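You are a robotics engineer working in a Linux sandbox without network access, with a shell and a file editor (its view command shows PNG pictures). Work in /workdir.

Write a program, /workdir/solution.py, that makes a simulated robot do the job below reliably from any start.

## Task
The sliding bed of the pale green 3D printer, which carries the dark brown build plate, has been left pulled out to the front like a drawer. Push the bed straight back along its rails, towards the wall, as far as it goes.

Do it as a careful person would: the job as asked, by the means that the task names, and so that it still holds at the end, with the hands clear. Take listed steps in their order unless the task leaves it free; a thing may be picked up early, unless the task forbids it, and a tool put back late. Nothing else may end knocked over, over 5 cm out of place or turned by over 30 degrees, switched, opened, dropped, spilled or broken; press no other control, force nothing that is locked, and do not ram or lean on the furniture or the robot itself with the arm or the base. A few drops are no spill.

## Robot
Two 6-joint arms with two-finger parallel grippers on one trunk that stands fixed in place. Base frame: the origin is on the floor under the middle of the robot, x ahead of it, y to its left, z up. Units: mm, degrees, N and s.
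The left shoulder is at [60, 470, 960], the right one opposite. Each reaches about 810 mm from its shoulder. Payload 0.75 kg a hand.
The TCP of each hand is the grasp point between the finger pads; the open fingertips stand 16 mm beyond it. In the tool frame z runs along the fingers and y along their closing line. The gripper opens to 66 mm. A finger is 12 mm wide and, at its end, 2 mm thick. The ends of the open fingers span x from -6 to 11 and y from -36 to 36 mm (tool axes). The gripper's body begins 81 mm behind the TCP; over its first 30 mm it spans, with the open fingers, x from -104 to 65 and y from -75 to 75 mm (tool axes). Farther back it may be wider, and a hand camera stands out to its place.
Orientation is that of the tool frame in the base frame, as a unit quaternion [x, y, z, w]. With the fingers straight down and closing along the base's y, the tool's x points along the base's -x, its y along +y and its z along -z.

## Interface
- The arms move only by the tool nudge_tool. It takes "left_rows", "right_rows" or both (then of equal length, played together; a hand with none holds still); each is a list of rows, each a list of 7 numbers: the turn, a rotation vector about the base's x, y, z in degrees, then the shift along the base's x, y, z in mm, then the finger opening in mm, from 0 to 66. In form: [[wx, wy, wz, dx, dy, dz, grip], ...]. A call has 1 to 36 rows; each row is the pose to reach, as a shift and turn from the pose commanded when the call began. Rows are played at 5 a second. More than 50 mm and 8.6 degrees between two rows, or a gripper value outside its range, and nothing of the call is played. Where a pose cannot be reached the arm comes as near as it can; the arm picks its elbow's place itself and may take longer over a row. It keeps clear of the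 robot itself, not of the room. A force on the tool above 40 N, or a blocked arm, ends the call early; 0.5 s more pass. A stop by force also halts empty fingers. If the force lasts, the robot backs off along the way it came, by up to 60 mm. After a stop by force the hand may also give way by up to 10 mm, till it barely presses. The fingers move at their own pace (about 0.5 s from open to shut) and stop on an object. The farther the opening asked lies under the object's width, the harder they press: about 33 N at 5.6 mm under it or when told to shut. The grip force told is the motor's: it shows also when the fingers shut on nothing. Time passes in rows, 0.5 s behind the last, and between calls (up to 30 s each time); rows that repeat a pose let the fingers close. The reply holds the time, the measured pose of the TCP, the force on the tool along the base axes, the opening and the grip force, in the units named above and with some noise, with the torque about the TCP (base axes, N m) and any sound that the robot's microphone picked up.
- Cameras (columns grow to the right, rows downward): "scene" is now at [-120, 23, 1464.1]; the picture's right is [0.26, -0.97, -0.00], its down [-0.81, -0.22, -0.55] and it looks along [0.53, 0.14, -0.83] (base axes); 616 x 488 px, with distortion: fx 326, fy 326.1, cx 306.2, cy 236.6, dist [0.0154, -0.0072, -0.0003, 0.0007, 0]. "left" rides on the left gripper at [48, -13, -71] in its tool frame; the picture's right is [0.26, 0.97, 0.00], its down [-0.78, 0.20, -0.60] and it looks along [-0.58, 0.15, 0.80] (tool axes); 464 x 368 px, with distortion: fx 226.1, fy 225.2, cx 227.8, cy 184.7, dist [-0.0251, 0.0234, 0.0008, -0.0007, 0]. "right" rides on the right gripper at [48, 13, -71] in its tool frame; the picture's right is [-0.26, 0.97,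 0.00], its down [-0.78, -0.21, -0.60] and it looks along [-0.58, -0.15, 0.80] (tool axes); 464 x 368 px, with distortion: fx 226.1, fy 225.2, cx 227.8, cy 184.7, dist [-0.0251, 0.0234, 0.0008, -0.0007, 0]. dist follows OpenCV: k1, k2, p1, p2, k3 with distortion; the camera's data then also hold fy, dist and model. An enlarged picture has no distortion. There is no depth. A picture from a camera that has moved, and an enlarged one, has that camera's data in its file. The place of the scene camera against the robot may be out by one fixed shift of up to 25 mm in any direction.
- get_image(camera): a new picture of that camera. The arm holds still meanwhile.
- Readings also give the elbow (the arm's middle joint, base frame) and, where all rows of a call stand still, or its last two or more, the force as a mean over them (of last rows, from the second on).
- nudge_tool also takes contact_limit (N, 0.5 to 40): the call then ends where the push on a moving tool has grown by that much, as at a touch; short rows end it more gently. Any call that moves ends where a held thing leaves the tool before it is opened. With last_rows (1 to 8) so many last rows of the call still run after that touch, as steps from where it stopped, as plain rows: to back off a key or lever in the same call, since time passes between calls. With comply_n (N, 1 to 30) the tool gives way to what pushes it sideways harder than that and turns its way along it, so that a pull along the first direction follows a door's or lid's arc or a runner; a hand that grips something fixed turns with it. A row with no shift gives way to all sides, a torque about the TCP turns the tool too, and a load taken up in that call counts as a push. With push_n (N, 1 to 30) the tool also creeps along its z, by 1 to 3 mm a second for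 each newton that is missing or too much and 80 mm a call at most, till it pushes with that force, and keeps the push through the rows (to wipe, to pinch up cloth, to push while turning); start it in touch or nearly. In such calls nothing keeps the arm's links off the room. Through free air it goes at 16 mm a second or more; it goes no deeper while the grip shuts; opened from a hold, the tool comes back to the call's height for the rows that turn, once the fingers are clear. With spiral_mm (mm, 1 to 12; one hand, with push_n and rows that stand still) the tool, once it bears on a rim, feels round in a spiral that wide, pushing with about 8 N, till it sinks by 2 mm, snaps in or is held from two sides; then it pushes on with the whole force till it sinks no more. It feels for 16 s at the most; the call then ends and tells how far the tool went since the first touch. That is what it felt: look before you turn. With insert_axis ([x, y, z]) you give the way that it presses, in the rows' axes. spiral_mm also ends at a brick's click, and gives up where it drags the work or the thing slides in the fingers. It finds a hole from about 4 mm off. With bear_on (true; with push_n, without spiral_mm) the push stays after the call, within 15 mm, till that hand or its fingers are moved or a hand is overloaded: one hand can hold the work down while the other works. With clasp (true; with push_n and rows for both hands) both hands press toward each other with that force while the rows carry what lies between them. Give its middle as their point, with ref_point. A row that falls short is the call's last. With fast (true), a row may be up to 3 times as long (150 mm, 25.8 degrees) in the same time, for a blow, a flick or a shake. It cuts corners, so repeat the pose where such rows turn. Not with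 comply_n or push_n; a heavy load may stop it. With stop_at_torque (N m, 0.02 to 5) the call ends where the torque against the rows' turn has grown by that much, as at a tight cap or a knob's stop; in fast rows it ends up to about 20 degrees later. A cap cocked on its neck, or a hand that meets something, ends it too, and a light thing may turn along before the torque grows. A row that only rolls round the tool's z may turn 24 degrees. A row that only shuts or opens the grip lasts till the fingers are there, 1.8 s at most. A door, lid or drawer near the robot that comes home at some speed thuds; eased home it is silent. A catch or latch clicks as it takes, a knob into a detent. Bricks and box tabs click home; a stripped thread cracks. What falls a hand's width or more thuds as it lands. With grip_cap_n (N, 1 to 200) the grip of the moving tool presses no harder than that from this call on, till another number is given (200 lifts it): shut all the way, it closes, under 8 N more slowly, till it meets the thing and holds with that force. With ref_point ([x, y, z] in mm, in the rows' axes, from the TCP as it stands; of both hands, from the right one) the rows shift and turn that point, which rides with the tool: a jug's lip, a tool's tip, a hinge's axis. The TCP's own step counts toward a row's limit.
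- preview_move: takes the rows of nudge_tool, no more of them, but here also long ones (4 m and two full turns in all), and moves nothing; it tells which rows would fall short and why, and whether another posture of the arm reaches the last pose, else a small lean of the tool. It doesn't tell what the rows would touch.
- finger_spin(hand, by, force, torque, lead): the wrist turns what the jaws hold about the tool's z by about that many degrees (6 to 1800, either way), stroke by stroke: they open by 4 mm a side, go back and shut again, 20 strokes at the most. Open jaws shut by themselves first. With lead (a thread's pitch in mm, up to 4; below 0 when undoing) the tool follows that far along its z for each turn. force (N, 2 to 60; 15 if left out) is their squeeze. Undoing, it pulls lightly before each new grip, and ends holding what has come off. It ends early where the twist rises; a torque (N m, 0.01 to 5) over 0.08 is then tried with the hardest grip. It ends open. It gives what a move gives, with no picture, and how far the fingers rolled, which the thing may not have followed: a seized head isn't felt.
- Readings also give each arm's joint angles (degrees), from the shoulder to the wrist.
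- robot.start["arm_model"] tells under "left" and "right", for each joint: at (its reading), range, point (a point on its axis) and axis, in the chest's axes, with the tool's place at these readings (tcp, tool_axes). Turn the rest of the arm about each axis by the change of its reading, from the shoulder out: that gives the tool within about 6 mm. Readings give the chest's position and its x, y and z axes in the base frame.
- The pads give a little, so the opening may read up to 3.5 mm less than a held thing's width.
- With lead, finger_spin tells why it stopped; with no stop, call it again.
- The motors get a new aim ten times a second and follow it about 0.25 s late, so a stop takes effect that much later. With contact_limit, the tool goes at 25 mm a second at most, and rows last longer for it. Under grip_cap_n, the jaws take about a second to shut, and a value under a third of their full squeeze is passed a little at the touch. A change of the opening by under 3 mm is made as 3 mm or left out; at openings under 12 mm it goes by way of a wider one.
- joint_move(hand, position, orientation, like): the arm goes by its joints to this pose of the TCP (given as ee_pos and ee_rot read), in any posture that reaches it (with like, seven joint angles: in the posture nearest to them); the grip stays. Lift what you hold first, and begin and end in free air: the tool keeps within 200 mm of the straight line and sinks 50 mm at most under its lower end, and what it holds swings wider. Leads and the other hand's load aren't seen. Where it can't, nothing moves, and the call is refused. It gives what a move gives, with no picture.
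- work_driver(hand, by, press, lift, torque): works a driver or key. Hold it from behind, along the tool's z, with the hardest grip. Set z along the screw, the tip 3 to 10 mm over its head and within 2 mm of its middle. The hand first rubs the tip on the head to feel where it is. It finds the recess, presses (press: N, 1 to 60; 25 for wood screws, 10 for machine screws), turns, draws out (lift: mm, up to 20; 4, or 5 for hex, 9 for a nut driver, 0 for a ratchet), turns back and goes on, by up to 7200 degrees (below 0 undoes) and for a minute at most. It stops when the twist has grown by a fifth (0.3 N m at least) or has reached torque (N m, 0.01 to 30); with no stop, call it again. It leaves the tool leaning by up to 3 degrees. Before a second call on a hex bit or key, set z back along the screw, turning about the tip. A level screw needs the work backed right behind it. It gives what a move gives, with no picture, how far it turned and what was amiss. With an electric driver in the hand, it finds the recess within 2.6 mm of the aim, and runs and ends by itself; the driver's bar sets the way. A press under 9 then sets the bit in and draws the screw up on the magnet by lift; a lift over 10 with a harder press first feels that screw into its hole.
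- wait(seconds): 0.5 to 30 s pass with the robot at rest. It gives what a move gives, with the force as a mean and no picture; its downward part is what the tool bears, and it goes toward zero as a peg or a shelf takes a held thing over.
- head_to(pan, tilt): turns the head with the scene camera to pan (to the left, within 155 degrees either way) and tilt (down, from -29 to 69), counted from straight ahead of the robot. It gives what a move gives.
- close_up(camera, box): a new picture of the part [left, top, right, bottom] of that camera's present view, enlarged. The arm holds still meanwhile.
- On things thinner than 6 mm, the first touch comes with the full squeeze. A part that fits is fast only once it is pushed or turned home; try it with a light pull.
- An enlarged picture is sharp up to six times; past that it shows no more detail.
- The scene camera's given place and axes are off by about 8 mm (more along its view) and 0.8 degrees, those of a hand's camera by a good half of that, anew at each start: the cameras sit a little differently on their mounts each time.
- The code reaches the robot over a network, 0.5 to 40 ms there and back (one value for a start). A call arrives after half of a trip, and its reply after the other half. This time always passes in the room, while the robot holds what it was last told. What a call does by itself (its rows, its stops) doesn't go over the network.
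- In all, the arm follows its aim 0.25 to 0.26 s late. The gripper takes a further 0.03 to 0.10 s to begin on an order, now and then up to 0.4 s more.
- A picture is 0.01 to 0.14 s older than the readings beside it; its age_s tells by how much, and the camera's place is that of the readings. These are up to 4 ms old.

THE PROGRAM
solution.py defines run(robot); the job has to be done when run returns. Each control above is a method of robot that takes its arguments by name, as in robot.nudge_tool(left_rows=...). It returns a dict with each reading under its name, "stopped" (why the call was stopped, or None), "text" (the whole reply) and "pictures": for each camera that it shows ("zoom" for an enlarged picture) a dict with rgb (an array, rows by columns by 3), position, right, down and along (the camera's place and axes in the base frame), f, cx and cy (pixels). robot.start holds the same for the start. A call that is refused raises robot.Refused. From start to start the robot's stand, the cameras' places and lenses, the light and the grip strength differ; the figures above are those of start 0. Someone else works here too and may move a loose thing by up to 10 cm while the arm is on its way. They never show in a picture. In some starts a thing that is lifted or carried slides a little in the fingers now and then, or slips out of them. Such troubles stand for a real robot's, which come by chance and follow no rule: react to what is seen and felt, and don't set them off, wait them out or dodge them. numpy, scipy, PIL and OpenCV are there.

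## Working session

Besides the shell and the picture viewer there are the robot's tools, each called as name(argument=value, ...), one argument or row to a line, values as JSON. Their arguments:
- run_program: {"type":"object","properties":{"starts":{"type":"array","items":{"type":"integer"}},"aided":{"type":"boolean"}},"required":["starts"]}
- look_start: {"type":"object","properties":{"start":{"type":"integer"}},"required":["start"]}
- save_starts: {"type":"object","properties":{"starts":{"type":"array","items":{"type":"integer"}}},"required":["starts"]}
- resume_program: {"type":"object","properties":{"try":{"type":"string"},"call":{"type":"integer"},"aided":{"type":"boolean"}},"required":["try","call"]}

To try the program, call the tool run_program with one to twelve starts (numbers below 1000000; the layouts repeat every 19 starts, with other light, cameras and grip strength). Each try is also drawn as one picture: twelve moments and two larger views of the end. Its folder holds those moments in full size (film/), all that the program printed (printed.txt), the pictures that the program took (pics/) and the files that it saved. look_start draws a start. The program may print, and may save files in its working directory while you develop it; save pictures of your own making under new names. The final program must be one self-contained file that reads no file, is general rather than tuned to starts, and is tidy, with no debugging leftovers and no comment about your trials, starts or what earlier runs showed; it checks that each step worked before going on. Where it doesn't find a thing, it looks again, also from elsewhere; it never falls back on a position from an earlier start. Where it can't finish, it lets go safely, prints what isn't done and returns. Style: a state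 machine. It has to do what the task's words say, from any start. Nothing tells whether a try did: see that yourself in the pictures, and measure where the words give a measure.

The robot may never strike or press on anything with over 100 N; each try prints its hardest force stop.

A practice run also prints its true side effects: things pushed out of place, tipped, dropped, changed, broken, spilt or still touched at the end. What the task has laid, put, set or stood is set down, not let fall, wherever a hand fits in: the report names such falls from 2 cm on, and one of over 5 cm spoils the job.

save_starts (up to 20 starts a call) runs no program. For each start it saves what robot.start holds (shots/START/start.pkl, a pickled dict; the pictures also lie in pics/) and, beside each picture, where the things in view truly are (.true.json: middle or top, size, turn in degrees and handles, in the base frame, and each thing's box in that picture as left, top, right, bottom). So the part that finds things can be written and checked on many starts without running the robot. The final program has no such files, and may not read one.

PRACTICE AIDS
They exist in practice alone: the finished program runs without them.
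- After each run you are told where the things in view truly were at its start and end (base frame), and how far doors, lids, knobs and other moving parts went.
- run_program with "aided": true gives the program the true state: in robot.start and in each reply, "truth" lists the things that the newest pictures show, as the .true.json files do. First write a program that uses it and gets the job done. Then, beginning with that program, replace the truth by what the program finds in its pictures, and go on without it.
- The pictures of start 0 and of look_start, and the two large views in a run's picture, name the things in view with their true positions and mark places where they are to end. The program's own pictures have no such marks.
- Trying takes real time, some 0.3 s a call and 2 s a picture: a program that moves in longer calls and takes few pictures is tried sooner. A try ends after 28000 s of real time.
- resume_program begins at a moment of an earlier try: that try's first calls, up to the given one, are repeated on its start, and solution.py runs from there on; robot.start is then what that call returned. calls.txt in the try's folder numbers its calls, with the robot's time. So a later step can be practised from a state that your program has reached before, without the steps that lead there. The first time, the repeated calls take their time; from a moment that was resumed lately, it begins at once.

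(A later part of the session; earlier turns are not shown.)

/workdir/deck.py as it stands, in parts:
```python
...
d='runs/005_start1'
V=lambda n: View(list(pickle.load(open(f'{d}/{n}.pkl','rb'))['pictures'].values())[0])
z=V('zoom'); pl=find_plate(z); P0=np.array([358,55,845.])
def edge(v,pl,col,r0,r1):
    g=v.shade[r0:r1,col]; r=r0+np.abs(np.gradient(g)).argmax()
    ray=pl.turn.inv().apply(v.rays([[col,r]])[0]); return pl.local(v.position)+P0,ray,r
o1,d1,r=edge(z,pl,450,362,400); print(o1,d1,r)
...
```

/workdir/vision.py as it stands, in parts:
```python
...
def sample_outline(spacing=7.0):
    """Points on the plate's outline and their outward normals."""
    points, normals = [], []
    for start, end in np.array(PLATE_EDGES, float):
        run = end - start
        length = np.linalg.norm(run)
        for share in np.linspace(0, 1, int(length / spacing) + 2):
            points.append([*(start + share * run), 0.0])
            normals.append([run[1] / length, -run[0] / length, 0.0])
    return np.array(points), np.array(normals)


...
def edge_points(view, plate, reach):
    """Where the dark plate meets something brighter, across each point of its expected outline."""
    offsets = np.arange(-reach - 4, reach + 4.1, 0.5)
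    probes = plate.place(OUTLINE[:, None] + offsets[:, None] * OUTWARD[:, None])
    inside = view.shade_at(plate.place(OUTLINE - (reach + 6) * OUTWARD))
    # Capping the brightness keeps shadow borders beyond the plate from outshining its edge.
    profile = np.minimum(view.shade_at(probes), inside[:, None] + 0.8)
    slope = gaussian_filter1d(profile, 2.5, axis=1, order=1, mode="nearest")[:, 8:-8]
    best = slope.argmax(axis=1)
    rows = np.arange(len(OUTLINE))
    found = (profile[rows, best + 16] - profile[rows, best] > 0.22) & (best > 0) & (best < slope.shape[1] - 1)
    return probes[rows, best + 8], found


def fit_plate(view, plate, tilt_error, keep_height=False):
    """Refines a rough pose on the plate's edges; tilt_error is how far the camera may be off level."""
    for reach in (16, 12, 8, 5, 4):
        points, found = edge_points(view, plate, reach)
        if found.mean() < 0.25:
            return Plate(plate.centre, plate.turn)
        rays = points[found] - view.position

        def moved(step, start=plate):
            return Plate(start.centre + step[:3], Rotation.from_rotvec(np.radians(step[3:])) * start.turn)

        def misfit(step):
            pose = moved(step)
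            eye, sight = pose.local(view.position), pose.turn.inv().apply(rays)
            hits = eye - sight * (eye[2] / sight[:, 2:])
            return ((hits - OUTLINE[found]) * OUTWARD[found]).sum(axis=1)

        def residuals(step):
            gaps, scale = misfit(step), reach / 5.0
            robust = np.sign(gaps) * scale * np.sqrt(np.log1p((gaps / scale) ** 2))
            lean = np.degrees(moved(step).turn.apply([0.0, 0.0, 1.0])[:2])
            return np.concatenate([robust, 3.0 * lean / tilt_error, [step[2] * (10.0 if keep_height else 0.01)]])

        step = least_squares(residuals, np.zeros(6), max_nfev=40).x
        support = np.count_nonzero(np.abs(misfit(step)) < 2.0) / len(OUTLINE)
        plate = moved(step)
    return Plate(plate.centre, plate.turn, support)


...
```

```bash
cd /workdir; cat > solution.py <<'E'
"""Pushes the 3D printer's bed back along its rails to the end stop.

The head camera finds the build plate, the left hand's camera places the bed's bare front lip
against the fingertips, and a light touch gives its height. The shut fingers then push on the lip
until the bed stops, and the head camera measures how far it went once the hand is clear.
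Lengths are in mm and angles in degrees.
"""

from dataclasses import dataclass
from enum import Enum, auto

import cv2
import numpy as np
from scipy.ndimage import gaussian_filter1d, map_coordinates
from scipy.optimize import least_squares
from scipy.spatial.transform import Rotation

# The printer, in the plate's frame: origin in the middle of its top, x back along the rails, z up.
PLATE_AREA = 280.0 * 258.0
PLATE_EDGES = [  # the straight parts of the outline, anticlockwise
    ((140, -120), (140, 120)),
    ((131, 129), (-131, 129)),
    ((-140, 120), (-140, -28)),
    ((-138, -33), (-130, -40)),
    ((-128, -46), (-128, -120)),
    ((-119, -129), (131, -129)),
]
LIP = np.array([-135.0, -88.0, 0.0])  # the bed's own front edge, beside the plate's lifting tab
STROKE = 210.0  # length of the bed's travel
STROKE_TOLERANCE = 5.0

# The robot.
UP = np.array([0.0, 0.0, 1.0])
TIP = np.array([0.0, 0.0, 16.0])  # the fingertips in the tool frame
FINGERS_DOWN = Rotation.from_quat([0.0, 1.0, 0.0, 0.0])
OPEN, SHUT = 66.0, 0.0
LEFT_SHOULDER = np.array([60.0, 470.0, 960.0])
REST = {"left": np.array([190.0, 300.0, 1060.0]), "right": np.array([125.0, -260.0, 1050.0])}
HEAD_VIEWS = [(5, 52), (25, 48), (-20, 48), (5, 35), (5, 65)]  # pan, tilt
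HAND_VIEWS = [(150.0, y, 1130.0) for y in (200.0, 120.0, 40.0)]

# The push.
LOOKOUTS = [(-10, 55, 140), (-15, 25, 100), (-25, 75, 165), (-5, 40, 120)]  # fingertips, from the lip
TOUCH_INSET = 20.0  # how far behind the lip the height is felt
RUN_UP = 23.0  # how far before the lip the fingers come down
DEPTH = 14.0  # fingertips under the plate's top: below the lip, above the printer's base
SIDE_LEAN = 24.0  # the wrist leans towards its own shoulder, away from the keypad
LONG_STEP, SHORT_STEP = 15.0, 2.5
MAX_SETBACKS = 4


def turn_about(axis, degrees):
    return Rotation.from_euler(axis, degrees, degrees=True)


def sample_outline(spacing=7.0):
    """Points on the plate's outline and their outward normals."""
    points, normals = [], []
    for start, end in np.array(PLATE_EDGES, float):
        side = end - start
        length = np.linalg.norm(side)
        for share in np.linspace(0, 1, int(length / spacing) + 2):
            points.append([*(start + share * side), 0.0])
            normals.append([side[1] / length, -side[0] / length, 0.0])
    return np.array(points), np.array(normals)


OUTLINE, OUTWARD = sample_outline()


class View:
    """A picture together with its camera's model."""

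    def __init__(self, picture):
        self.rgb = np.asarray(picture["rgb"])
        self.size = np.array(self.rgb.shape[1::-1])
        self.position = np.asarray(picture["position"], float)
        self.axes = np.array([picture[key] for key in ("right", "down", "along")], float)
        self.focal = np.array([picture["f"], picture.get("fy", picture["f"])], float)
        self.centre = np.array([picture["cx"], picture["cy"]], float)
        self.dist = np.asarray(picture.get("dist", np.zeros(5)), float)
        grey = cv2.GaussianBlur(self.rgb.astype(np.float32).mean(axis=2), (0, 0), 0.8)
        # The opening wipes thin print off the plate; the logarithm makes contrast independent of light.
        self.shade = np.log(cv2.morphologyEx(grey, cv2.MORPH_OPEN, np.ones((3, 3))) + 8.0)

    def project(self, points):
        local = (points - self.position) @ self.axes.T
        depth = np.maximum(local[..., 2], 1.0)
        x, y = np.clip(local[..., 0] / depth, -2, 2), np.clip(local[..., 1] / depth, -2, 2)
        k1, k2, p1, p2, k3 = self.dist
        r2 = x * x + y * y
        gain = 1 + r2 * (k1 + r2 * (k2 + r2 * k3))
        bent = np.stack([x * gain + 2 * p1 * x * y + p2 * (r2 + 2 * x * x),
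                         y * gain + 2 * p2 * x * y + p1 * (r2 + 2 * y * y)], axis=-1)
        return bent * self.focal + self.centre

    def rays(self, pixels):
        flat = ((pixels - self.centre) / self.focal).reshape(-1, 1, 2)
        flat = cv2.undistortPoints(flat, np.eye(3), self.dist).reshape(-1, 2)
        return np.column_stack([flat, np.ones(len(flat))]) @ self.axes

    def shade_at(self, points):
        pixels = self.project(points)
        return map_coordinates(self.shade, [pixels[..., 1], pixels[..., 0]], order=1, mode="nearest")

    def colour_at(self, points):
        column, row = np.clip(self.project(points), 0, self.size - 1).astype(int).T
        return np.median(self.rgb[row, column], axis=0) + 1.0

    def box_around(self, points):
        """A box of the picture's own proportions that holds the points with a margin."""
        pixels = self.project(points)
        low, high = pixels.min(axis=0), pixels.max(axis=0)
        extent = self.size * min(1.0, 1.4 * ((high - low) / self.size).max())
        corner = np.clip((low + high - extent) / 2, 0, self.size - extent)
        return [int(value) for value in (*corner, *(corner + extent))]


@dataclass
class Plate:
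    """A pose of the build plate, and the share of its outline that a picture bears out."""

    centre: np.ndarray
    turn: Rotation
    support: float = 0.0

    def place(self, points):
        return points @ self.turn.as_matrix().T + self.centre

    def local(self, point):
        return self.turn.inv().apply(point - self.centre)

    def moved(self, step):
        return Plate(self.centre + step[:3], Rotation.from_rotvec(np.radians(step[3:])) * self.turn)

    @property
    def heading(self):
        """The level turn from the base's x to the rails."""
        x, y, _ = self.turn.apply([1.0, 0.0, 0.0])
        return turn_about("z", np.degrees(np.arctan2(y, x)))


def edge_points(view, plate, reach):
    """Where the dark plate meets something brighter, across each point of its expected outline."""
    pad = 8
    offsets = 0.5 * np.arange(-2 * reach - pad, 2 * reach + pad + 1)
    probes = plate.place(OUTLINE[:, None] + offsets[:, None] * OUTWARD[:, None])
    inside = view.shade_at(plate.place(OUTLINE - (reach + 6) * OUTWARD))
    # Capping the brightness keeps the borders of shadows from outshining the plate's edge.
    profile = np.minimum(view.shade_at(probes), inside[:, None] + 0.8)
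    slope = gaussian_filter1d(profile, 2.5, axis=1, order=1, mode="nearest")[:, pad:-pad]
    best, rows = slope.argmax(axis=1), np.arange(len(OUTLINE))
    rise = profile[rows, best + 2 * pad] - profile[rows, best]
    return probes[rows, best + pad], (rise > 0.22) & (best > 0) & (best < slope.shape[1] - 1)


def edge_gaps(plate, eye, points, found):
    """How far outside the plate's outline the found edge points are seen from the eye."""
    origin, sight = plate.local(eye), plate.turn.inv().apply(points[found] - eye)
    hits = origin - sight * (origin[2] / sight[:, 2:])
    return ((hits - OUTLINE[found]) * OUTWARD[found]).sum(axis=1)


def fit_plate(view, plate, tilt_error):
    """Refines a rough pose on the plate's edges; tilt_error is how far the camera may be off level."""
    for reach in (16, 12, 8, 5, 4):
        points, found = edge_points(view, plate, reach)
        if found.mean() < 0.25:
            return Plate(plate.centre, plate.turn)

        def residuals(step):
            pose, scale = plate.moved(step), reach / 5.0
            gaps = edge_gaps(pose, view.position, points, found) / scale
            lean = np.degrees(pose.turn.apply(UP)[:2])
            return np.concatenate([scale * np.sign(gaps) * np.sqrt(np.log1p(gaps ** 2)),
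                                   3.0 * lean / tilt_error, 0.01 * step[:3]])

        plate = plate.moved(least_squares(residuals, np.zeros(6), max_nfev=40).x)
    on_outline = np.abs(edge_gaps(plate, view.position, points, found)) < 2.0
    return Plate(plate.centre, plate.turn, np.count_nonzero(on_outline) / len(OUTLINE))


def plate_guesses(view):
    """Level poses for those dark patches in a picture that have the plate's shape and lie in reach."""
    guesses = []
    for level in np.log([43.0, 53.0, 66.0, 83.0, 103.0]):
        mask = cv2.morphologyEx((view.shade < level).astype(np.uint8), cv2.MORPH_OPEN, np.ones((5, 5)))
        for contour in cv2.findContours(mask, cv2.RETR_LIST, cv2.CHAIN_APPROX_SIMPLE)[0]:
            rays = view.rays(contour[:, 0])
            if cv2.contourArea(contour) < 1200 or rays[:, 2].max() > -0.2:
                continue
            flat = (rays[:, :2] / -rays[:, 2:]).astype(np.float32)
            middle, sides, angle = cv2.minAreaRect(flat)
            if min(sides) < 0.7 * max(sides) or cv2.contourArea(flat) < 0.7 * np.prod(sides):
                continue
            centre = view.position + np.sqrt(PLATE_AREA / np.prod(sides)) * np.array([*middle, -1.0])
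            is_new = all(np.linalg.norm(centre - other.centre) > 10 for other in guesses)
            if is_new and np.linalg.norm(centre - LEFT_SHOULDER) < 950:
                guesses.append(Plate(centre, turn_about("z", (angle + 45) % 90 - 45)))
    return guesses


def fit_in_head_view(view, guess):
    return fit_plate(view, guess, tilt_error=1.0)


def fit_in_hand_view(view, guess):
    """The hand's camera may be degrees off, so the outline is first sought all round the guess."""
    spread = np.arange(-63.0, 64.0, 7.0)
    shifts = np.stack(np.meshgrid(spread, spread, np.arange(-48.0, 49.0, 12.0)), axis=-1).reshape(-1, 1, 3)
    outer, inner = (OUTLINE + 7 * OUTWARD)[::3], (OUTLINE - 7 * OUTWARD)[::3]
    fits = []
    for twist in (-6, -3, 0, 3, 6):
        plate = Plate(guess.centre, turn_about("z", twist) * guess.heading)
        contrast = view.shade_at(plate.place(outer) + shifts) - view.shade_at(plate.place(inner) + shifts)
        shift = shifts[np.clip(contrast, -0.6, 0.6).mean(axis=1).argmax(), 0]
        fits.append(fit_plate(view, Plate(plate.centre + shift, plate.turn), tilt_error=6.0))
    return max(fits, key=lambda fit: fit.support)


def is_dark_brown(view, plate):
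    """Judged against the plate's surroundings, which share the camera's exposure and colour cast."""
    red, green, blue = view.colour_at(plate.place(0.7 * OUTLINE))
    ring_red, ring_green, ring_blue = view.colour_at(plate.place(OUTLINE + 9 * OUTWARD))
    return red / blue > ring_red / ring_blue and ring_green > 1.4 * green


def find_plate(view, fit):
    """The best supported plate anywhere in a picture, or None."""
    plates = [fit(view, guess) for guess in plate_guesses(view)]
    plates = [plate for plate in plates if plate.support > 0.6 and is_dark_brown(view, plate)]
    return max(plates, key=lambda plate: plate.support, default=None)


class Setback(Exception):
    """A step did not work out."""


class Hand:
    """One arm, moved by its fingertips; keeps both the commanded and the measured pose."""

    def __init__(self, robot, side):
        self.robot, self.side = robot, side
        self.opening = float(np.clip(robot.start[f"{side}_grip_width"], SHUT, OPEN))
        self.read(robot.start)
        self.aim, self.aim_turn = self.tip, self.turn

    def read(self, reply):
        self.turn = Rotation.from_quat(reply[f"{self.side}_ee_rot"])
        self.tip = np.asarray(reply[f"{self.side}_ee_pos"], float) + self.turn.apply(TIP)
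        self.force = np.asarray(reply[f"{self.side}_contact_force"], float)

    def move(self, tip, turn=None, opening=None, pace=25.0):
        """Commands a straight move at pace mm a row; tells whether it ran without being stopped."""
        turn = self.aim_turn if turn is None else turn
        self.opening = self.opening if opening is None else opening
        shift = (tip - turn.apply(TIP)) - (self.aim - self.aim_turn.apply(TIP))
        twist = np.degrees((turn * self.aim_turn.inv()).as_rotvec())
        count = int(np.clip(np.ceil(max(np.linalg.norm(shift) / pace, np.linalg.norm(twist) / 5.0)), 1, 36))
        rows = [[*(twist * row / count).tolist(), *(shift * row / count).tolist(), self.opening]
                for row in range(1, count + 1)]
        reply = self.robot.nudge_tool(**{f"{self.side}_rows": rows})
        self.read(reply)
        self.aim, self.aim_turn = (self.tip, self.turn) if reply["stopped"] else (tip, turn)
        return not reply["stopped"]

    def go(self, tip, turn=None, opening=None, pace=25.0):
        """A move through free air, which has to arrive."""
        if not self.move(tip, turn, opening, pace) or np.linalg.norm(self.tip - tip) > 35:
            raise Setback(f"the {self.side} hand did not get where it was sent")

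    def look(self):
        self.read(self.robot.wait(seconds=0.5))
        return View(self.robot.get_image(camera=self.side)["pictures"][self.side])


class State(Enum):
    CLEAR = auto()
    LOCATE = auto()
    SIGHT = auto()
    TOUCH = auto()
    LOWER = auto()
    PUSH = auto()
    WITHDRAW = auto()
    VERIFY = auto()
    GIVE_UP = auto()
    END = auto()


class Job:
    """The state machine: each state's method does one step, checks it and names the next state."""

    def __init__(self, robot):
        self.robot = robot
        self.hand, self.idle_hand = Hand(robot, "left"), Hand(robot, "right")
        self.first_plate = None  # the plate as it was first found
        self.plate = None  # the plate as it was last seen
        self.lip = None  # the lip, in the terms of the arm's readings
        self.height = None  # the reading at which the fingertips touch the plate
        self.at_bed = False  # whether the fingers are down at the bed
        self.stalls = []  # the bed's travel after each push that came to a stop
        self.setbacks = []

    def run(self):
        steps = {State.CLEAR: self.clear, State.LOCATE: self.locate, State.SIGHT: self.sight,
                 State.TOUCH: self.touch, State.LOWER: self.lower, State.PUSH: self.push,
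                 State.WITHDRAW: self.withdraw, State.VERIFY: self.verify, State.GIVE_UP: self.give_up}
        state = State.CLEAR
        while state is not State.END:
            try:
                state = steps[state]()
            except (Setback, self.robot.Refused) as trouble:
                print(f"{state.name}: {trouble}")
                self.setbacks.append(str(trouble))
                state = State.CLEAR if len(self.setbacks) < MAX_SETBACKS else State.GIVE_UP

    @property
    def rails(self):
        return self.first_plate.heading.apply([1.0, 0.0, 0.0])

    @property
    def travel(self):
        return float((self.plate.centre - self.first_plate.centre) @ self.rails)

    def posture(self, travel, side_lean=SIDE_LEAN):
        """The wrist starts ahead of the fingers, off the robot's deck, and ends behind, off the gantry."""
        tilt = np.interp(travel, [10.0, 170.0], [-8.0, 28.0])
        return self.first_plate.heading * turn_about("x", -side_lean) * turn_about("y", -tilt) * FINGERS_DOWN

    def rest(self, hand):
        """Takes a hand off the bed if it is there, then back from the bench and aside."""
        if hand is self.hand and self.at_bed:
            hand.move(hand.tip - 6 * self.rails + 16 * UP, pace=8)
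            hand.go(hand.aim - hand.turn.apply([0.0, 0.0, 80.0]), pace=15)
            self.at_bed = False
        goal = REST[hand.side]
        if hand.tip[0] > goal[0] + 40:
            hand.go(np.array([goal[0] + 20, hand.aim[1], max(hand.aim[2], 980.0)]))
        if np.linalg.norm(hand.aim - goal) > 1:
            hand.go(goal, FINGERS_DOWN)

    def survey(self):
        """Finds the plate with the head camera, or else from above with the hand's."""
        for pan, tilt in HEAD_VIEWS:
            self.robot.head_to(pan=pan, tilt=tilt)
            self.hand.read(self.robot.wait(seconds=0.5))
            view = View(self.robot.get_image(camera="scene")["pictures"]["scene"])
            plate = find_plate(view, fit_in_head_view)
            if plate:
                reply = self.robot.close_up(camera="scene", box=view.box_around(plate.place(OUTLINE)))
                enlarged = fit_in_head_view(View(reply["pictures"]["zoom"]), plate)
                return enlarged if enlarged.support > 0.6 else plate
        for tip in HAND_VIEWS:
            self.hand.go(np.array(tip), turn_about("y", -22) * FINGERS_DOWN, OPEN)
            plate = find_plate(self.hand.look(), fit_in_hand_view)
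            if plate:
                self.rest(self.hand)
                return plate
        raise Setback("the build plate was not found")

    def clear(self):
        """Gets both arms off the bench and out of the head camera's view."""
        self.rest(self.hand)
        self.rest(self.idle_hand)
        return State.LOCATE

    def locate(self):
        self.plate = self.survey()
        self.first_plate = self.first_plate or self.plate
        return State.SIGHT

    def sight(self):
        """Measures the lip from the fingertips with the hand's camera, until two views agree."""
        heading = self.first_plate.heading
        swing = turn_about("y", -np.interp(self.travel, [40.0, 170.0], [0.0, 24.0]))
        lip, sightings = self.plate.place(LIP), []
        for offset in LOOKOUTS:
            self.hand.go(lip + (heading * swing).apply(offset), heading * swing * FINGERS_DOWN, OPEN)
            seen = fit_in_hand_view(self.hand.look(), Plate(lip - heading.apply(LIP), heading))
            if seen.support < 0.45:
                continue
            lip = self.hand.tip + heading.apply(LIP - seen.local(self.hand.tip))
            for earlier in sightings:
                if np.linalg.norm(lip - earlier) < 9:
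                    self.lip = (lip + earlier) / 2
                    return State.TOUCH if self.height is None or self.travel < STROKE / 2 else State.LOWER
            sightings.append(lip)
        raise Setback("the hand's camera gave no steady place for the bed's lip")

    def touch(self):
        """Feels the plate's height: the fingertips sink in small steps until they stay behind."""
        spot = self.lip + TOUCH_INSET * self.rails
        self.hand.go(spot + 55 * UP, self.posture(self.travel), SHUT)
        self.at_bed = True
        self.hand.go(spot + 10 * UP, pace=10)
        heights, free_force = [self.hand.tip[2]], self.hand.force[2]
        while self.hand.aim[2] > spot[2] - 30:
            self.hand.go(self.hand.aim - SHORT_STEP * UP)
            heights.append(self.hand.tip[2])
            if len(heights) > 2 and heights[-3] - heights[-1] < 1.0 and self.hand.force[2] > free_force + 2:
                break
        else:
            raise Setback("the fingertips did not meet the plate")
        if abs(heights[-1] - spot[2]) > 15:
            raise Setback("the plate was felt at another height than it was seen")
        self.height = heights[-1]
        self.hand.go(np.array([*spot[:2], self.height + 40]), pace=15)
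        return State.LOWER

    def lower(self):
        """Brings the shut fingers down just in front of the lip."""
        start = np.array([*self.lip[:2], self.height - DEPTH]) - RUN_UP * self.rails
        self.hand.go(start + 54 * UP, self.posture(self.travel), SHUT)
        self.at_bed = True
        self.hand.go(start - 2 * UP, pace=10)
        if abs(self.hand.tip[2] - start[2] - 2) > 8:
            raise Setback("the fingers did not get down in front of the lip")
        return State.PUSH

    def push(self):
        """Pushes along the rails, easing in at the end, until the fingers stop following their aim.

        The joints' friction drowns the bed's resistance in the force reading, so the end stop is
        told by the growth of the distance by which the fingers trail.
        """
        origin = np.array([*self.lip[:2], self.height - DEPTH])
        remaining = STROKE - self.travel
        advance = float((self.hand.aim - origin) @ self.rails)
        trim = self.hand.aim - origin - advance * self.rails
        reached, lags = advance, []
        while reached < remaining + 35:
            easing = bool(lags) and reached > remaining - 12 - LONG_STEP
            advance += SHORT_STEP if easing else LONG_STEP
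            ran = self.hand.move(origin + advance * self.rails + trim, self.posture(self.travel + advance), pace=5)
            reached = float((self.hand.tip - origin) @ self.rails)
            drift = self.hand.tip - origin - reached * self.rails
            lags.append(advance - reached)
            print("DBG", round(advance, 1), round(reached, 1), round(lags[-1], 1), drift.round(1), trim.round(1), self.hand.force, ran)
            if not ran or (reached > -8 and lags[-1] - min(lags[-4:]) > (4.5 if easing else 10.0)):
                return State.WITHDRAW
            if abs(drift[2]) > 10 or np.linalg.norm(drift) > 20 or lags[-1] > 30:
                raise Setback("the fingers strayed from the line of the push")
            correction = (drift - np.clip(drift, -1.5, 1.5)) * (0.2 if easing else 0.6)
            trim = np.clip(trim - correction, -9.0, 9.0)
        raise Setback("the fingers met no end stop")

    def withdraw(self):
        self.rest(self.hand)
        return State.VERIFY

    def verify(self):
        """The bed is home if it went its whole stroke, or if a fresh push moved it no farther."""
        self.plate = self.survey()
        stopped_again = self.travel > STROKE / 2 and any(abs(self.travel - old) < 4 for old in self.stalls)
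        if self.travel > STROKE - STROKE_TOLERANCE:
            print(f"Done: the bed went {self.travel:.0f} mm back to its end stop, and the hands are clear.")
        elif stopped_again:
            print(f"The bed stopped twice at {self.travel:.0f} mm of its {STROKE:.0f} mm stroke. "
                  "It was not forced farther, and the hands are clear.")
        else:
            self.stalls.append(self.travel)
            raise Setback(f"the bed has gone only {self.travel:.0f} mm of {STROKE:.0f} mm")
        return State.END

    def give_up(self):
        for hand in (self.hand, self.idle_hand):
            try:
                self.rest(hand)
            except (Setback, self.robot.Refused):
                print(f"Not done: the {hand.side} hand could not be taken clear.")
        print(f"Not done: the bed was not confirmed at its rear end stop ({self.setbacks[-1]}).")
        return State.END


def run(robot):
    Job(robot).run()
E
python3 - <<'E'
s=open('/workdir/solution.py').read()
s=s.replace("""            for earlier in sightings:""","""            print("DBG sight", lip.round(1), round(seen.support,2), np.degrees(seen.turn.as_rotvec()).round(1))
            for earlier in sightings:""")
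s=s.replace("""        self.height = heights[-1]
""","""        self.height = heights[-1]
        print("DBG touch", np.round(heights,1), spot[2].round(1), free_force, self.hand.force)
""")
s=s.replace("""        return State.PUSH
""","""        print("DBG lower", (self.hand.tip-start).round(1), self.hand.force)
        return State.PUSH
""")
open('/workdir/solution.py','w').write(s)
E
python3 -c "import solution"
```

```text
(no output)
```

run_program(
  starts=[0,1,5],
)

```text
start 0: the program ran to its end; ended at 66 s after 62 calls; force stops 0; side effects: none; picture: runs/008_start0/film.png
truly, at the start (base frame, mm): printer bed middle [365.0, 106.0, 836.0], slid to -50.0 (shut -50.0, open 160.0); textured build plate middle [358.0, 105.0, 845.0], turned -90.0 degrees; dryer tube middle [388.0, -171.0, 1186.0]; filament spool middle [385.0, -266.0, 951.0], turned -90.0 degrees; printer park key middle [250.0, -112.0, 845.0], slid to -0.0 (shut 0.0, open 2.0); print head middle [508.0, 51.0, 1120.0], slid to -0.0 (shut -180.0, open 75.0); printer heat key middle [250.0, -92.0, 845.0], slid to -0.0 (shut 0.0, open 2.0); printer model key middle [250.0, -72.0, 845.0], slid to -0.0 (shut 0.0, open 2.0); printer gantry middle [549.0, 95.0, 1085.0], slid to 200.0 (shut 0.0, open 210.0); printer print key middle [250.0, -52.0, 845.0], slid to -0.0 (shut 0.0, open 2.0); dryer tube middle [495.0, -201.0, 1195.0]; feed tube middle [428.0, -110.0, 1287.0]; filament feeder middle [438.0, -292.0, 1222.0], turned -94.0 degrees; outer left roller middle [446.0, -214.0, 860.0], turned to -0.6 degrees (shut 0.0, open 360.0); dryer door middle [331.0, -392.0, 958.0], turned to 0.0 degrees (shut 0.0, open 92.0); printer power switch middle [420.0, -47.0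, 794.0], turned to 14.0 degrees (shut -14.0, open 14.0)
truly, at the end (base frame, mm): printer bed middle [575.0, 106.0, 836.0], slid to 160.0 (shut -50.0, open 160.0); dryer door middle [331.0, -392.0, 958.0], turned to 0.0 degrees (shut 0.0, open 92.0); filament spool middle [385.0, -266.0, 951.0], turned -90.0 degrees; printer park key middle [250.0, -112.0, 845.0], slid to -0.0 (shut 0.0, open 2.0); dryer tube middle [388.0, -172.0, 1183.0]; printer heat key middle [250.0, -92.0, 845.0], slid to -0.0 (shut 0.0, open 2.0); printer model key middle [250.0, -72.0, 845.0], slid to -0.0 (shut 0.0, open 2.0); dryer tube middle [382.0, -435.0, 1169.0]; left unload key middle [351.0, -250.0, 1299.0], slid to -0.0 (shut 0.0, open 2.0); right unload key middle [346.0, -321.0, 1299.0], slid to -0.0 (shut 0.0, open 2.0); dryer run key middle [323.0, -315.0, 816.0], slid to -0.0 (shut 0.0, open 2.0); dryer plus key middle [323.0, -337.0, 816.0], slid to -0.0 (shut 0.0, open 2.0); printer print key middle [250.0, -52.0, 845.0], slid to -0.0 (shut 0.0, open 2.0); dryer minus key middle [323.0, -359.0, 816.0], slid to -0.0 (shut 0.0, open 2.0); left feeder spindle middle [441.0, -226.0, 1184.0], turned to -0.0 degrees (shut 0.0, open 360.0); right feeder spindle middle [431.0, -358.0, 1184.0], turned to -0.0 degrees (shut 0.0, open 360.0)
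truly, parts that move: printer bed slides from -50 (shut) to 160 (open) mm: -50 at the start, -50 to 160 on the way, 160 at the end; printer park key slides from 0 (shut) to 2 (open) mm: -0 at the start, -0 to -0 on the way, -0 at the end; print head slides from -180 (shut) to 75 (open) mm: -0 at the start, -0 to -0 on the way, -0 at the end; printer heat key slides from 0 (shut) to 2 (open) mm: -0 at the start, -0 to -0 on the way, -0 at the end; printer model key slides from 0 (shut) to 2 (open) mm: -0 at the start, -0 to -0 on the way, -0 at the end; printer gantry slides from 0 (shut) to 210 (open) mm: 200 at the start, 200 to 200 on the way, 200 at the end; printer print key slides from 0 (shut) to 2 (open) mm: -0 at the start, -0 to -0 on the way, -0 at the end; outer left roller turns from 0 (shut) to 360 (open) degrees: -0.6 at the start, -0.6 to -0.6 on the way, -0.6 at the end
DBG sight [211.5  17.4 843.5] 0.78 [-2.6  2.2  2.6]
DBG sight [213.2  15.  846.2] 0.73 [-2.   2.8  3.2]
DBG touch [862.5 860.3 857.1 854.  852.6 850.2 850.1 850.1] 844.8 6.5 [ 1.8 -2.1 12.1]
DBG lower [0.8 0.2 6.3] [ 0.9 -1.6  6.7]
DBG -8.0 -9.8 1.8 [-0.   3.4  1.3] [ 0. -0. -2.] [-8.  13.2  2. ] True
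DBG 7.0 3.9 3.1 [-0.   2.9  1.7] [ 0.  -1.1 -2. ] [-9.7 14.6  3.3] True
DBG 22.0 13.6 8.4 [-0.   3.   1.1] [ 0.  -2.  -2.1] [-9.9 16.3  4.8] True
DBG 37.0 29.3 7.7 [-0.   2.4  0.6] [ 0.  -2.9 -2.1] [-9.3 15.8  5.2] True
DBG 52.0 45.1 6.9 [-0.   1.9  0. ] [ 0.  -3.4 -2.1] [-10.3  15.7   4.1] True
DBG 67.0 59.8 7.2 [-0.   2.1 -0.7] [ 0.  -3.7 -2.1] [-10.8  15.3   4.3] True
DBG 82.0 73.7 8.3 [-0.   0.5 -0.2] [ 0.  -4.  -2.1] [-10.   14.1   4.2] True
DBG 97.0 89.8 7.2 [ 0.  -0.5 -0.8] [ 0.  -4.  -2.1] [-8.2 11.3  3.5] True
DBG 112.0 103.5 8.5 [ 0.  -0.5 -1.2] [ 0.  -4.  -2.1] [-10.   12.8   3.7] True
DBG 127.0 118.8 8.2 [ 0.  -0.3 -1.6] [ 0.  -4.  -2.1] [-10.8  13.9   3.4] True
DBG 142.0 133.7 8.3 [ 0.  -0.5 -2.2] [ 0.  -4.  -2.1] [-8.9 10.8  4.5] True
DBG 157.0 148.7 8.3 [ 0.  -0.7 -3. ] [ 0.  -4.  -1.6] [-9.2 15.   3.2] True
DBG 172.0 163.8 8.2 [ 0.  -0.6 -3.5] [ 0.  -4.  -0.7] [-11.1  14.3   1.8] True
DBG 187.0 178.6 8.4 [ 0.  -1.  -3.5] [ 0.  -4.   0.5] [-12.5  16.1   1.5] True
DBG 202.0 193.6 8.4 [ 0.  -1.6 -3. ] [ 0.  -4.   1.7] [-12.3  15.8   0.9] True
DBG 204.5 194.8 9.7 [ 0.  -1.5 -3.1] [ 0.  -3.9  2.6] [-13.1  14.2  -0.7] True
DBG 207.0 196.9 10.1 [ 0.  -1.6 -3. ] [ 0.  -3.9  2.9] [-12.9  16.   -0.4] True
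DBG 209.5 199.5 10.0 [ 0.  -1.6 -2.9] [ 0.  -3.9  3.2] [-13.   15.8   0.2] True
DBG 212.0 202.5 9.5 [ 0.  -1.6 -2.8] [ 0.  -3.9  3.5] [-13.2  15.6  -0.7] True
DBG 214.5 204.8 9.7 [ 0.  -1.6 -2.6] [ 0.  -3.9  3.8] [-14.7  15.8  -0.6] True
DBG 217.0 207.7 9.3 [ 0.  -1.8 -2.6] [ 0.  -3.9  4. ] [-14.1  16.2  -0.8] True
DBG 219.5 210.2 9.3 [ 0.  -2.  -1.9] [ 0.  -3.8  4.2] [-13.6  15.4   0.6] True
DBG 222.0 214.0 8.0 [ 0.  -2.7  0.9] [ 0.  -3.7  4.3] [-13.1  14.2   2.2] True
DBG 224.5 215.8 8.7 [ 0.  -3.   1.9] [ 0.  -3.5  4.3] [-14.1  13.9   1.8] True
DBG 227.0 218.8 8.2 [ 0.  -2.9  2.2] [ 0.  -3.2  4.2] [-13.8  14.6   1.6] True
DBG 229.5 220.3 9.2 [ 0.  -3.   1.9] [ 0.  -2.9  4. ] [-15.4  16.2   2.1] True
DBG 232.0 220.3 11.7 [ 0.  -4.2  2. ] [ 0.  -2.6  4. ] [-19.4  18.5   4. ] True
DBG 234.5 220.4 14.1 [ 0.  -4.7  1.9] [ 0.  -2.1  3.9] [-20.1  17.5   4.4] True
Done: the bed went 210 mm back to its end stop, and the hands are clear.

start 1: the program ran to its end; ended at 64 s after 59 calls; force stops 0; side effects: none; picture: runs/008_start1/film.png
truly, at the start (base frame, mm): printer bed middle [365.0, 56.0, 836.0], slid to -50.0 (shut -50.0, open 160.0); dryer tube middle [391.0, -201.0, 1188.0]; textured build plate middle [358.0, 55.0, 845.0], turned -90.0 degrees; filament spool middle [385.0, -316.0, 951.0], turned -90.0 degrees; print head middle [508.0, 1.0, 1120.0], slid to -0.0 (shut -180.0, open 75.0); printer gantry middle [549.0, 45.0, 1085.0], slid to 200.0 (shut 0.0, open 210.0); feed tube middle [429.0, -153.0, 1285.0]; printer park key middle [250.0, -163.0, 845.0], slid to -0.0 (shut 0.0, open 2.0); left unload key middle [347.0, -265.0, 1299.0], slid to -0.0 (shut 0.0, open 2.0); printer heat key middle [250.0, -143.0, 845.0],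 slid to -0.0 (shut 0.0, open 2.0); printer model key middle [250.0, -123.0, 845.0], slid to -0.0 (shut 0.0, open 2.0); dryer tube middle [495.0, -247.0, 1195.0]; printer print key middle [250.0, -103.0, 845.0], slid to -0.0 (shut 0.0, open 2.0); filament feeder middle [422.0, -326.0, 1222.0], turned -107.0 degrees; left feed key middle [347.0, -265.0, 1325.0], slid to -0.0 (shut 0.0, open 2.0); feed tube middle [443.0, -71.0, 1294.0]
truly, at the end (base frame, mm): printer bed middle [575.0, 56.0, 836.0], slid to 160.0 (shut -50.0, open 160.0); printer park key middle [250.0, -163.0, 845.0], slid to -0.0 (shut 0.0, open 2.0); printer heat key middle [250.0, -143.0, 845.0], slid to -0.0 (shut 0.0, open 2.0); filament spool middle [385.0, -316.0, 951.0], turned -90.0 degrees; dryer tube middle [391.0, -204.0, 1180.0]; dryer door middle [331.0, -443.0, 958.0], turned to 0.0 degrees (shut 0.0, open 92.0); printer model key middle [250.0, -123.0, 845.0], slid to -0.0 (shut 0.0, open 2.0); printer print key middle [250.0, -103.0, 845.0], slid to -0.0 (shut 0.0, open 2.0); right unload key middle [326.0, -332.0, 1299.0], slid to -0.0 (shut 0.0, open 2.0); left unload key middle [347.0, -265.0, 1299.0], slid to -0.0 (shut 0.0, open 2.0); right feeder spindle middle [401.0, -388.0, 1184.0], turned to 0.0 degrees (shut 0.0, open 360.0); right feed key middle [326.0, -332.0, 1325.0], slid to -0.0 (shut 0.0, open 2.0); left feeder spindle middle [441.0, -262.0, 1184.0], turned to 0.0 degrees (shut 0.0, open 360.0); dryer run key middle [323.0, -365.0, 816.0], slid to -0.0 (shut 0.0, open 2.0); left feed key middle [347.0, -265.0, 1325.0], slid to -0.0 (shut 0.0, open 2.0); filament feeder middle [422.0, -326.0, 1222.0], turned -107.0 degrees
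truly, parts that move: printer bed slides from -50 (shut) to 160 (open) mm: -50 at the start, -50 to 160 on the way, 160 at the end; print head slides from -180 (shut) to 75 (open) mm: -0 at the start, -0 to -0 on the way, -0 at the end; printer gantry slides from 0 (shut) to 210 (open) mm: 200 at the start, 200 to 200 on the way, 200 at the end; printer park key slides from 0 (shut) to 2 (open) mm: -0 at the start, -0 to -0 on the way, -0 at the end; left unload key slides from 0 (shut) to 2 (open) mm: -0 at the start, -0 to -0 on the way, -0 at the end; printer heat key slides from 0 (shut) to 2 (open) mm: -0 at the start, -0 to -0 on the way, -0 at the end; printer model key slides from 0 (shut) to 2 (open) mm: -0 at the start, -0 to -0 on the way, -0 at the end; printer print key slides from 0 (shut) to 2 (open) mm: -0 at the start, -0 to -0 on the way, -0 at the end
DBG sight [214.6 -40.7 842.9] 0.82 [-3.1  0.9  2.5]
DBG sight [215.  -41.7 844.7] 0.76 [-3.   1.3  2.8]
DBG touch [861.5 859.  856.5 854.1 852.3 852.2 852.3] 843.8 5.7 [ 3.4 -3.7 11.8]
DBG lower [1.2 1.2 6.5] [ 1.4 -3.6  4.7]
DBG -8.0 -10.0 2.0 [0.  4.5 0.1] [ 0.  0. -2.] [-7.2 15.7  1.9] True
DBG 7.0 -0.6 7.6 [0.  2.9 0.3] [ 0.  -1.8 -2. ] [-11.4  20.    2.1] True
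DBG 22.0 14.5 7.5 [0.  2.5 0.1] [ 0.  -2.7 -2. ] [-10.7  18.4   4.5] True
DBG 37.0 30.7 6.3 [-0.  -0.3  0.4] [ 0.  -3.3 -2. ] [-4.7  7.6  5.8] True
DBG 52.0 42.3 9.7 [-0.  -0.3  0.1] [ 0.  -3.3 -2. ] [-9.9 14.6  3.9] True
DBG 67.0 57.8 9.2 [-0.  -0.2 -0.4] [ 0.  -3.3 -2. ] [-8.9 15.2  4.6] True
DBG 82.0 72.7 9.3 [-0.  -0.2 -0.6] [ 0.  -3.3 -2. ] [-11.7  16.4   2.9] True
DBG 97.0 88.0 9.0 [-0.  -0.  -1.5] [ 0.  -3.3 -2. ] [-10.4  15.5   1.5] True
DBG 112.0 103.9 8.1 [-0.  -0.2 -1.8] [ 0.  -3.3 -2. ] [-10.9  17.7   3.3] True
DBG 127.0 118.3 8.7 [-0.  -1.1 -2.1] [ 0.  -3.3 -1.8] [-10.9  17.3   2.2] True
DBG 142.0 131.3 10.7 [-0.  -0.8 -2.7] [ 0.  -3.3 -1.4] [-11.   16.1   1.9] True
DBG 157.0 147.5 9.5 [-0.  -0.7 -3.3] [ 0.  -3.3 -0.7] [-12.   17.3   3.3] True
DBG 172.0 161.1 10.9 [-0.  -1.5 -3.2] [ 0.  -3.3  0.4] [-12.2  16.1   2.7] True
DBG 187.0 178.6 8.4 [-0.  -2.  -2.9] [ 0.  -3.2  1.5] [-13.3  20.3   1.3] True
DBG 202.0 192.4 9.6 [-0.  -1.9 -2.5] [ 0.  -3.   2.3] [-13.7  18.6   0.4] True
DBG 204.5 194.8 9.7 [-0.  -1.7 -2.3] [ 0.  -2.7  2.9] [-13.9  19.6   0.1] True
DBG 207.0 195.9 11.1 [-0.  -1.7 -2.4] [ 0.  -2.7  3.1] [-12.5  15.5   1.2] True
DBG 209.5 199.5 10.0 [-0.  -1.8 -2.2] [ 0.  -2.6  3.3] [-15.1  19.9  -0.5] True
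DBG 212.0 202.0 10.0 [-0.  -1.5 -2.1] [ 0.  -2.6  3.4] [-14.9  19.8   0.6] True
DBG 214.5 202.5 12.0 [-0.  -1.4 -2.1] [ 0.  -2.6  3.5] [-14.8  18.   -0.1] True
DBG 217.0 206.3 10.7 [-0.  -1.5 -2.1] [ 0.  -2.6  3.7] [-14.8  19.4  -0.6] True
DBG 219.5 208.1 11.4 [-0.  -1.6 -2.1] [ 0.  -2.6  3.8] [-14.9  19.1  -0.4] True
DBG 222.0 210.7 11.3 [-0.  -1.4 -2. ] [ 0.  -2.5  3.9] [-14.8  18.7  -1.1] True
DBG 224.5 212.3 12.2 [-0.  -1.6 -2.2] [ 0.  -2.5  4. ] [-15.3  19.2   0. ] True
DBG 227.0 212.8 14.2 [-0.  -2.2 -2.2] [ 0.  -2.5  4.2] [-20.4  24.2   1. ] True
DBG 229.5 213.0 16.5 [-0.  -3.7 -2.4] [ 0.  -2.4  4.3] [-22.5  24.8   2.2] True
Done: the bed went 210 mm back to its end stop, and the hands are clear.

start 5: the program ran to its end; ended at 61 s after 54 calls; force stops 0; side effects: none; picture: runs/008_start5/film.png
truly, at the start (base frame, mm): printer bed middle [415.0, 106.0, 836.0], slid to -50.0 (shut -50.0, open 160.0); dryer tube middle [447.0, -168.0, 1182.0]; filament spool middle [435.0, -266.0, 951.0], turned -90.0 degrees; printer park key middle [300.0, -113.0, 845.0], slid to -0.0 (shut 0.0, open 2.0); printer heat key middle [300.0, -93.0, 845.0], slid to -0.0 (shut 0.0, open 2.0); printer model key middle [300.0, -73.0, 845.0], slid to -0.0 (shut 0.0, open 2.0); left feeder spindle middle [493.0, -223.0, 1184.0], turned to -0.0 degrees (shut 0.0, open 360.0); printer print key middle [300.0, -53.0, 845.0], slid to -0.0 (shut 0.0, open 2.0); outer left roller middle [496.0, -214.0, 860.0], turned to -0.6 degrees (shut 0.0, open 360.0); dryer tube middle [546.0, -201.0, 1195.0]; feed tube middle [479.0, -109.0, 1287.0]; print head middle [558.0, 51.0, 1119.0], slid to -0.0 (shut -180.0, open 75.0); filament feeder middle [486.0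, -289.0, 1222.0], turned -97.0 degrees; printer power switch middle [470.0, -48.0, 794.0], turned to 14.0 degrees (shut -14.0, open 14.0); dryer door middle [381.0, -393.0, 958.0], turned to 0.0 degrees (shut 0.0, open 92.0); left unload key middle [402.0, -243.0, 1299.0], slid to -0.0 (shut 0.0, open 2.0)
truly, at the end (base frame, mm): printer bed middle [625.0, 106.0, 836.0], slid to 160.0 (shut -50.0, open 160.0); dryer door middle [381.0, -393.0, 958.0], turned to 0.0 degrees (shut 0.0, open 92.0); printer park key middle [300.0, -113.0, 845.0], slid to -0.0 (shut 0.0, open 2.0); printer heat key middle [300.0, -93.0, 845.0], slid to -0.0 (shut 0.0, open 2.0); filament spool middle [435.0, -266.0, 951.0], turned -90.0 degrees; printer model key middle [300.0, -73.0, 845.0], slid to -0.0 (shut 0.0, open 2.0); dryer tube middle [439.0, -168.0, 1182.0]; printer print key middle [300.0, -53.0, 845.0], slid to -0.0 (shut 0.0, open 2.0); right unload key middle [393.0, -314.0, 1299.0], slid to -0.0 (shut 0.0, open 2.0); dryer run key middle [373.0, -315.0, 816.0], slid to -0.0 (shut 0.0, open 2.0); left unload key middle [402.0, -243.0, 1299.0], slid to -0.0 (shut 0.0, open 2.0); dryer plus key middle [373.0, -337.0, 816.0], slid to -0.0 (shut 0.0, open 2.0); dryer tube middle [431.0, -433.0, 1170.0]; dryer minus key middle [373.0, -359.0, 816.0], slid to -0.0 (shut 0.0, open 2.0); right feed key middle [393.0, -314.0, 1325.0], slid to -0.0 (shut 0.0, open 2.0); dryer stop key middle [373.0, -381.0, 816.0], slid to -0.0 (shut 0.0, open 2.0)
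truly, parts that move: printer bed slides from -50 (shut) to 160 (open) mm: -50 at the start, -50 to 160 on the way, 160 at the end; printer park key slides from 0 (shut) to 2 (open) mm: -0 at the start, -0 to -0 on the way, -0 at the end; printer heat key slides from 0 (shut) to 2 (open) mm: -0 at the start, -0 to -0 on the way, -0 at the end; printer model key slides from 0 (shut) to 2 (open) mm: -0 at the start, -0 to -0 on the way, -0 at the end; left feeder spindle turns from 0 (shut) to 360 (open) degrees: -0 at the start, -0 to -0 on the way, -0 at the end; printer print key slides from 0 (shut) to 2 (open) mm: -0 at the start, -0 to -0 on the way, -0 at the end; outer left roller turns from 0 (shut) to 360 (open) degrees: -0.6 at the start, -0.6 to -0.6 on the way, -0.6 at the end; print head slides from -180 (shut) to 75 (open) mm: -0 at the start, -0 to -0 on the way, -0 at the end
DBG sight [276.2  17.3 833.7] 0.74 [ 0.9 -2.6 -5.4]
DBG sight [276.2  15.3 836.8] 0.72 [ 1.1 -2.1 -5.6]
DBG touch [850.1 846.6 844.1 841.7 841.7 841.5] 835.2 6.0 [ 3.8 -1.8 13. ]
DBG lower [-0.9  2.3  3. ] [ 2.1 -2.4  6. ]
DBG -8.0 -16.7 8.7 [-0.   4.9 -0.4] [-0.  0. -2.] [-11.4  12.8   2.6] True
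DBG 7.0 1.2 5.8 [-0.   2.7 -0.4] [-0. -2. -2.] [-12.4  15.4   4.2] True
DBG 22.0 12.1 9.9 [-0.   2.3 -0.8] [-0.  -2.8 -2. ] [-11.5  12.4   4.8] True
DBG 37.0 28.1 8.9 [-0.   1.5 -0.9] [-0.  -3.3 -2. ] [-10.4  12.9   4.3] True
DBG 52.0 43.5 8.5 [-0.   0.5 -1.3] [-0.  -3.3 -2. ] [-11.2  12.9   5.4] True
DBG 67.0 58.3 8.7 [ 0.  -0.1 -1.1] [-0.  -3.3 -2. ] [-10.1  11.3   3.8] True
DBG 82.0 72.2 9.8 [ 0.  -0.7 -1.4] [-0.  -3.3 -2. ] [-9.6 10.3  3.1] True
DBG 97.0 86.8 10.2 [ 0.  -1.3 -1.4] [-0.  -3.3 -2. ] [-9.2  8.1  4.6] True
DBG 112.0 100.1 11.9 [ 0.  -1.6 -1.8] [-0.  -3.3 -2. ] [-11.9   9.2   3.9] True
DBG 127.0 116.3 10.7 [ 0.  -1.9 -1.6] [-0.  -3.2 -1.8] [-11.1  10.3   5.4] True
DBG 142.0 131.0 11.0 [ 0.  -1.9 -1.9] [-0.  -3.  -1.7] [-11.    9.7   5. ] True
DBG 157.0 145.8 11.2 [ 0.  -1.8 -1.6] [-0.  -2.7 -1.5] [-10.    9.8   4.3] True
DBG 172.0 162.3 9.7 [ 0.  -2.  -2.2] [-0.  -2.5 -1.5] [-11.5  12.1   5. ] True
DBG 187.0 178.5 8.5 [ 0.  -2.2 -2. ] [-0.  -2.2 -1.1] [-13.4  13.8   3.2] True
DBG 202.0 192.6 9.4 [ 0.  -2.2 -2.4] [-0.  -1.8 -0.7] [-14.3  12.6   3.8] True
DBG 204.5 194.8 9.7 [ 0.  -2.4 -2.4] [-0.  -1.4 -0.2] [-14.6  13.5   1.9] True
DBG 207.0 195.4 11.6 [ 0.  -2.3 -2.5] [-0.  -1.3  0. ] [-15.   12.2   1.8] True
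DBG 209.5 198.6 10.9 [ 0.  -2.  -2.4] [-0.  -1.1  0.2] [-15.   12.3   2. ] True
DBG 212.0 200.8 11.2 [ 0.  -2.2 -2.4] [-0.  -1.   0.4] [-14.6  12.6   2.4] True
DBG 214.5 202.6 11.9 [ 0.  -2.1 -2.6] [-0.  -0.9  0.5] [-17.6  14.5   3.4] True
DBG 217.0 202.7 14.3 [ 0.  -2.5 -2.9] [-0.  -0.7  0.8] [-22.9  18.3   5.2] True
DBG 219.5 202.9 16.6 [ 0.  -3.3 -3.5] [-0.  -0.5  1.1] [-27.7  22.2   7.9] True
Done: the bed went 212 mm back to its end stop, and the hands are clear.
```

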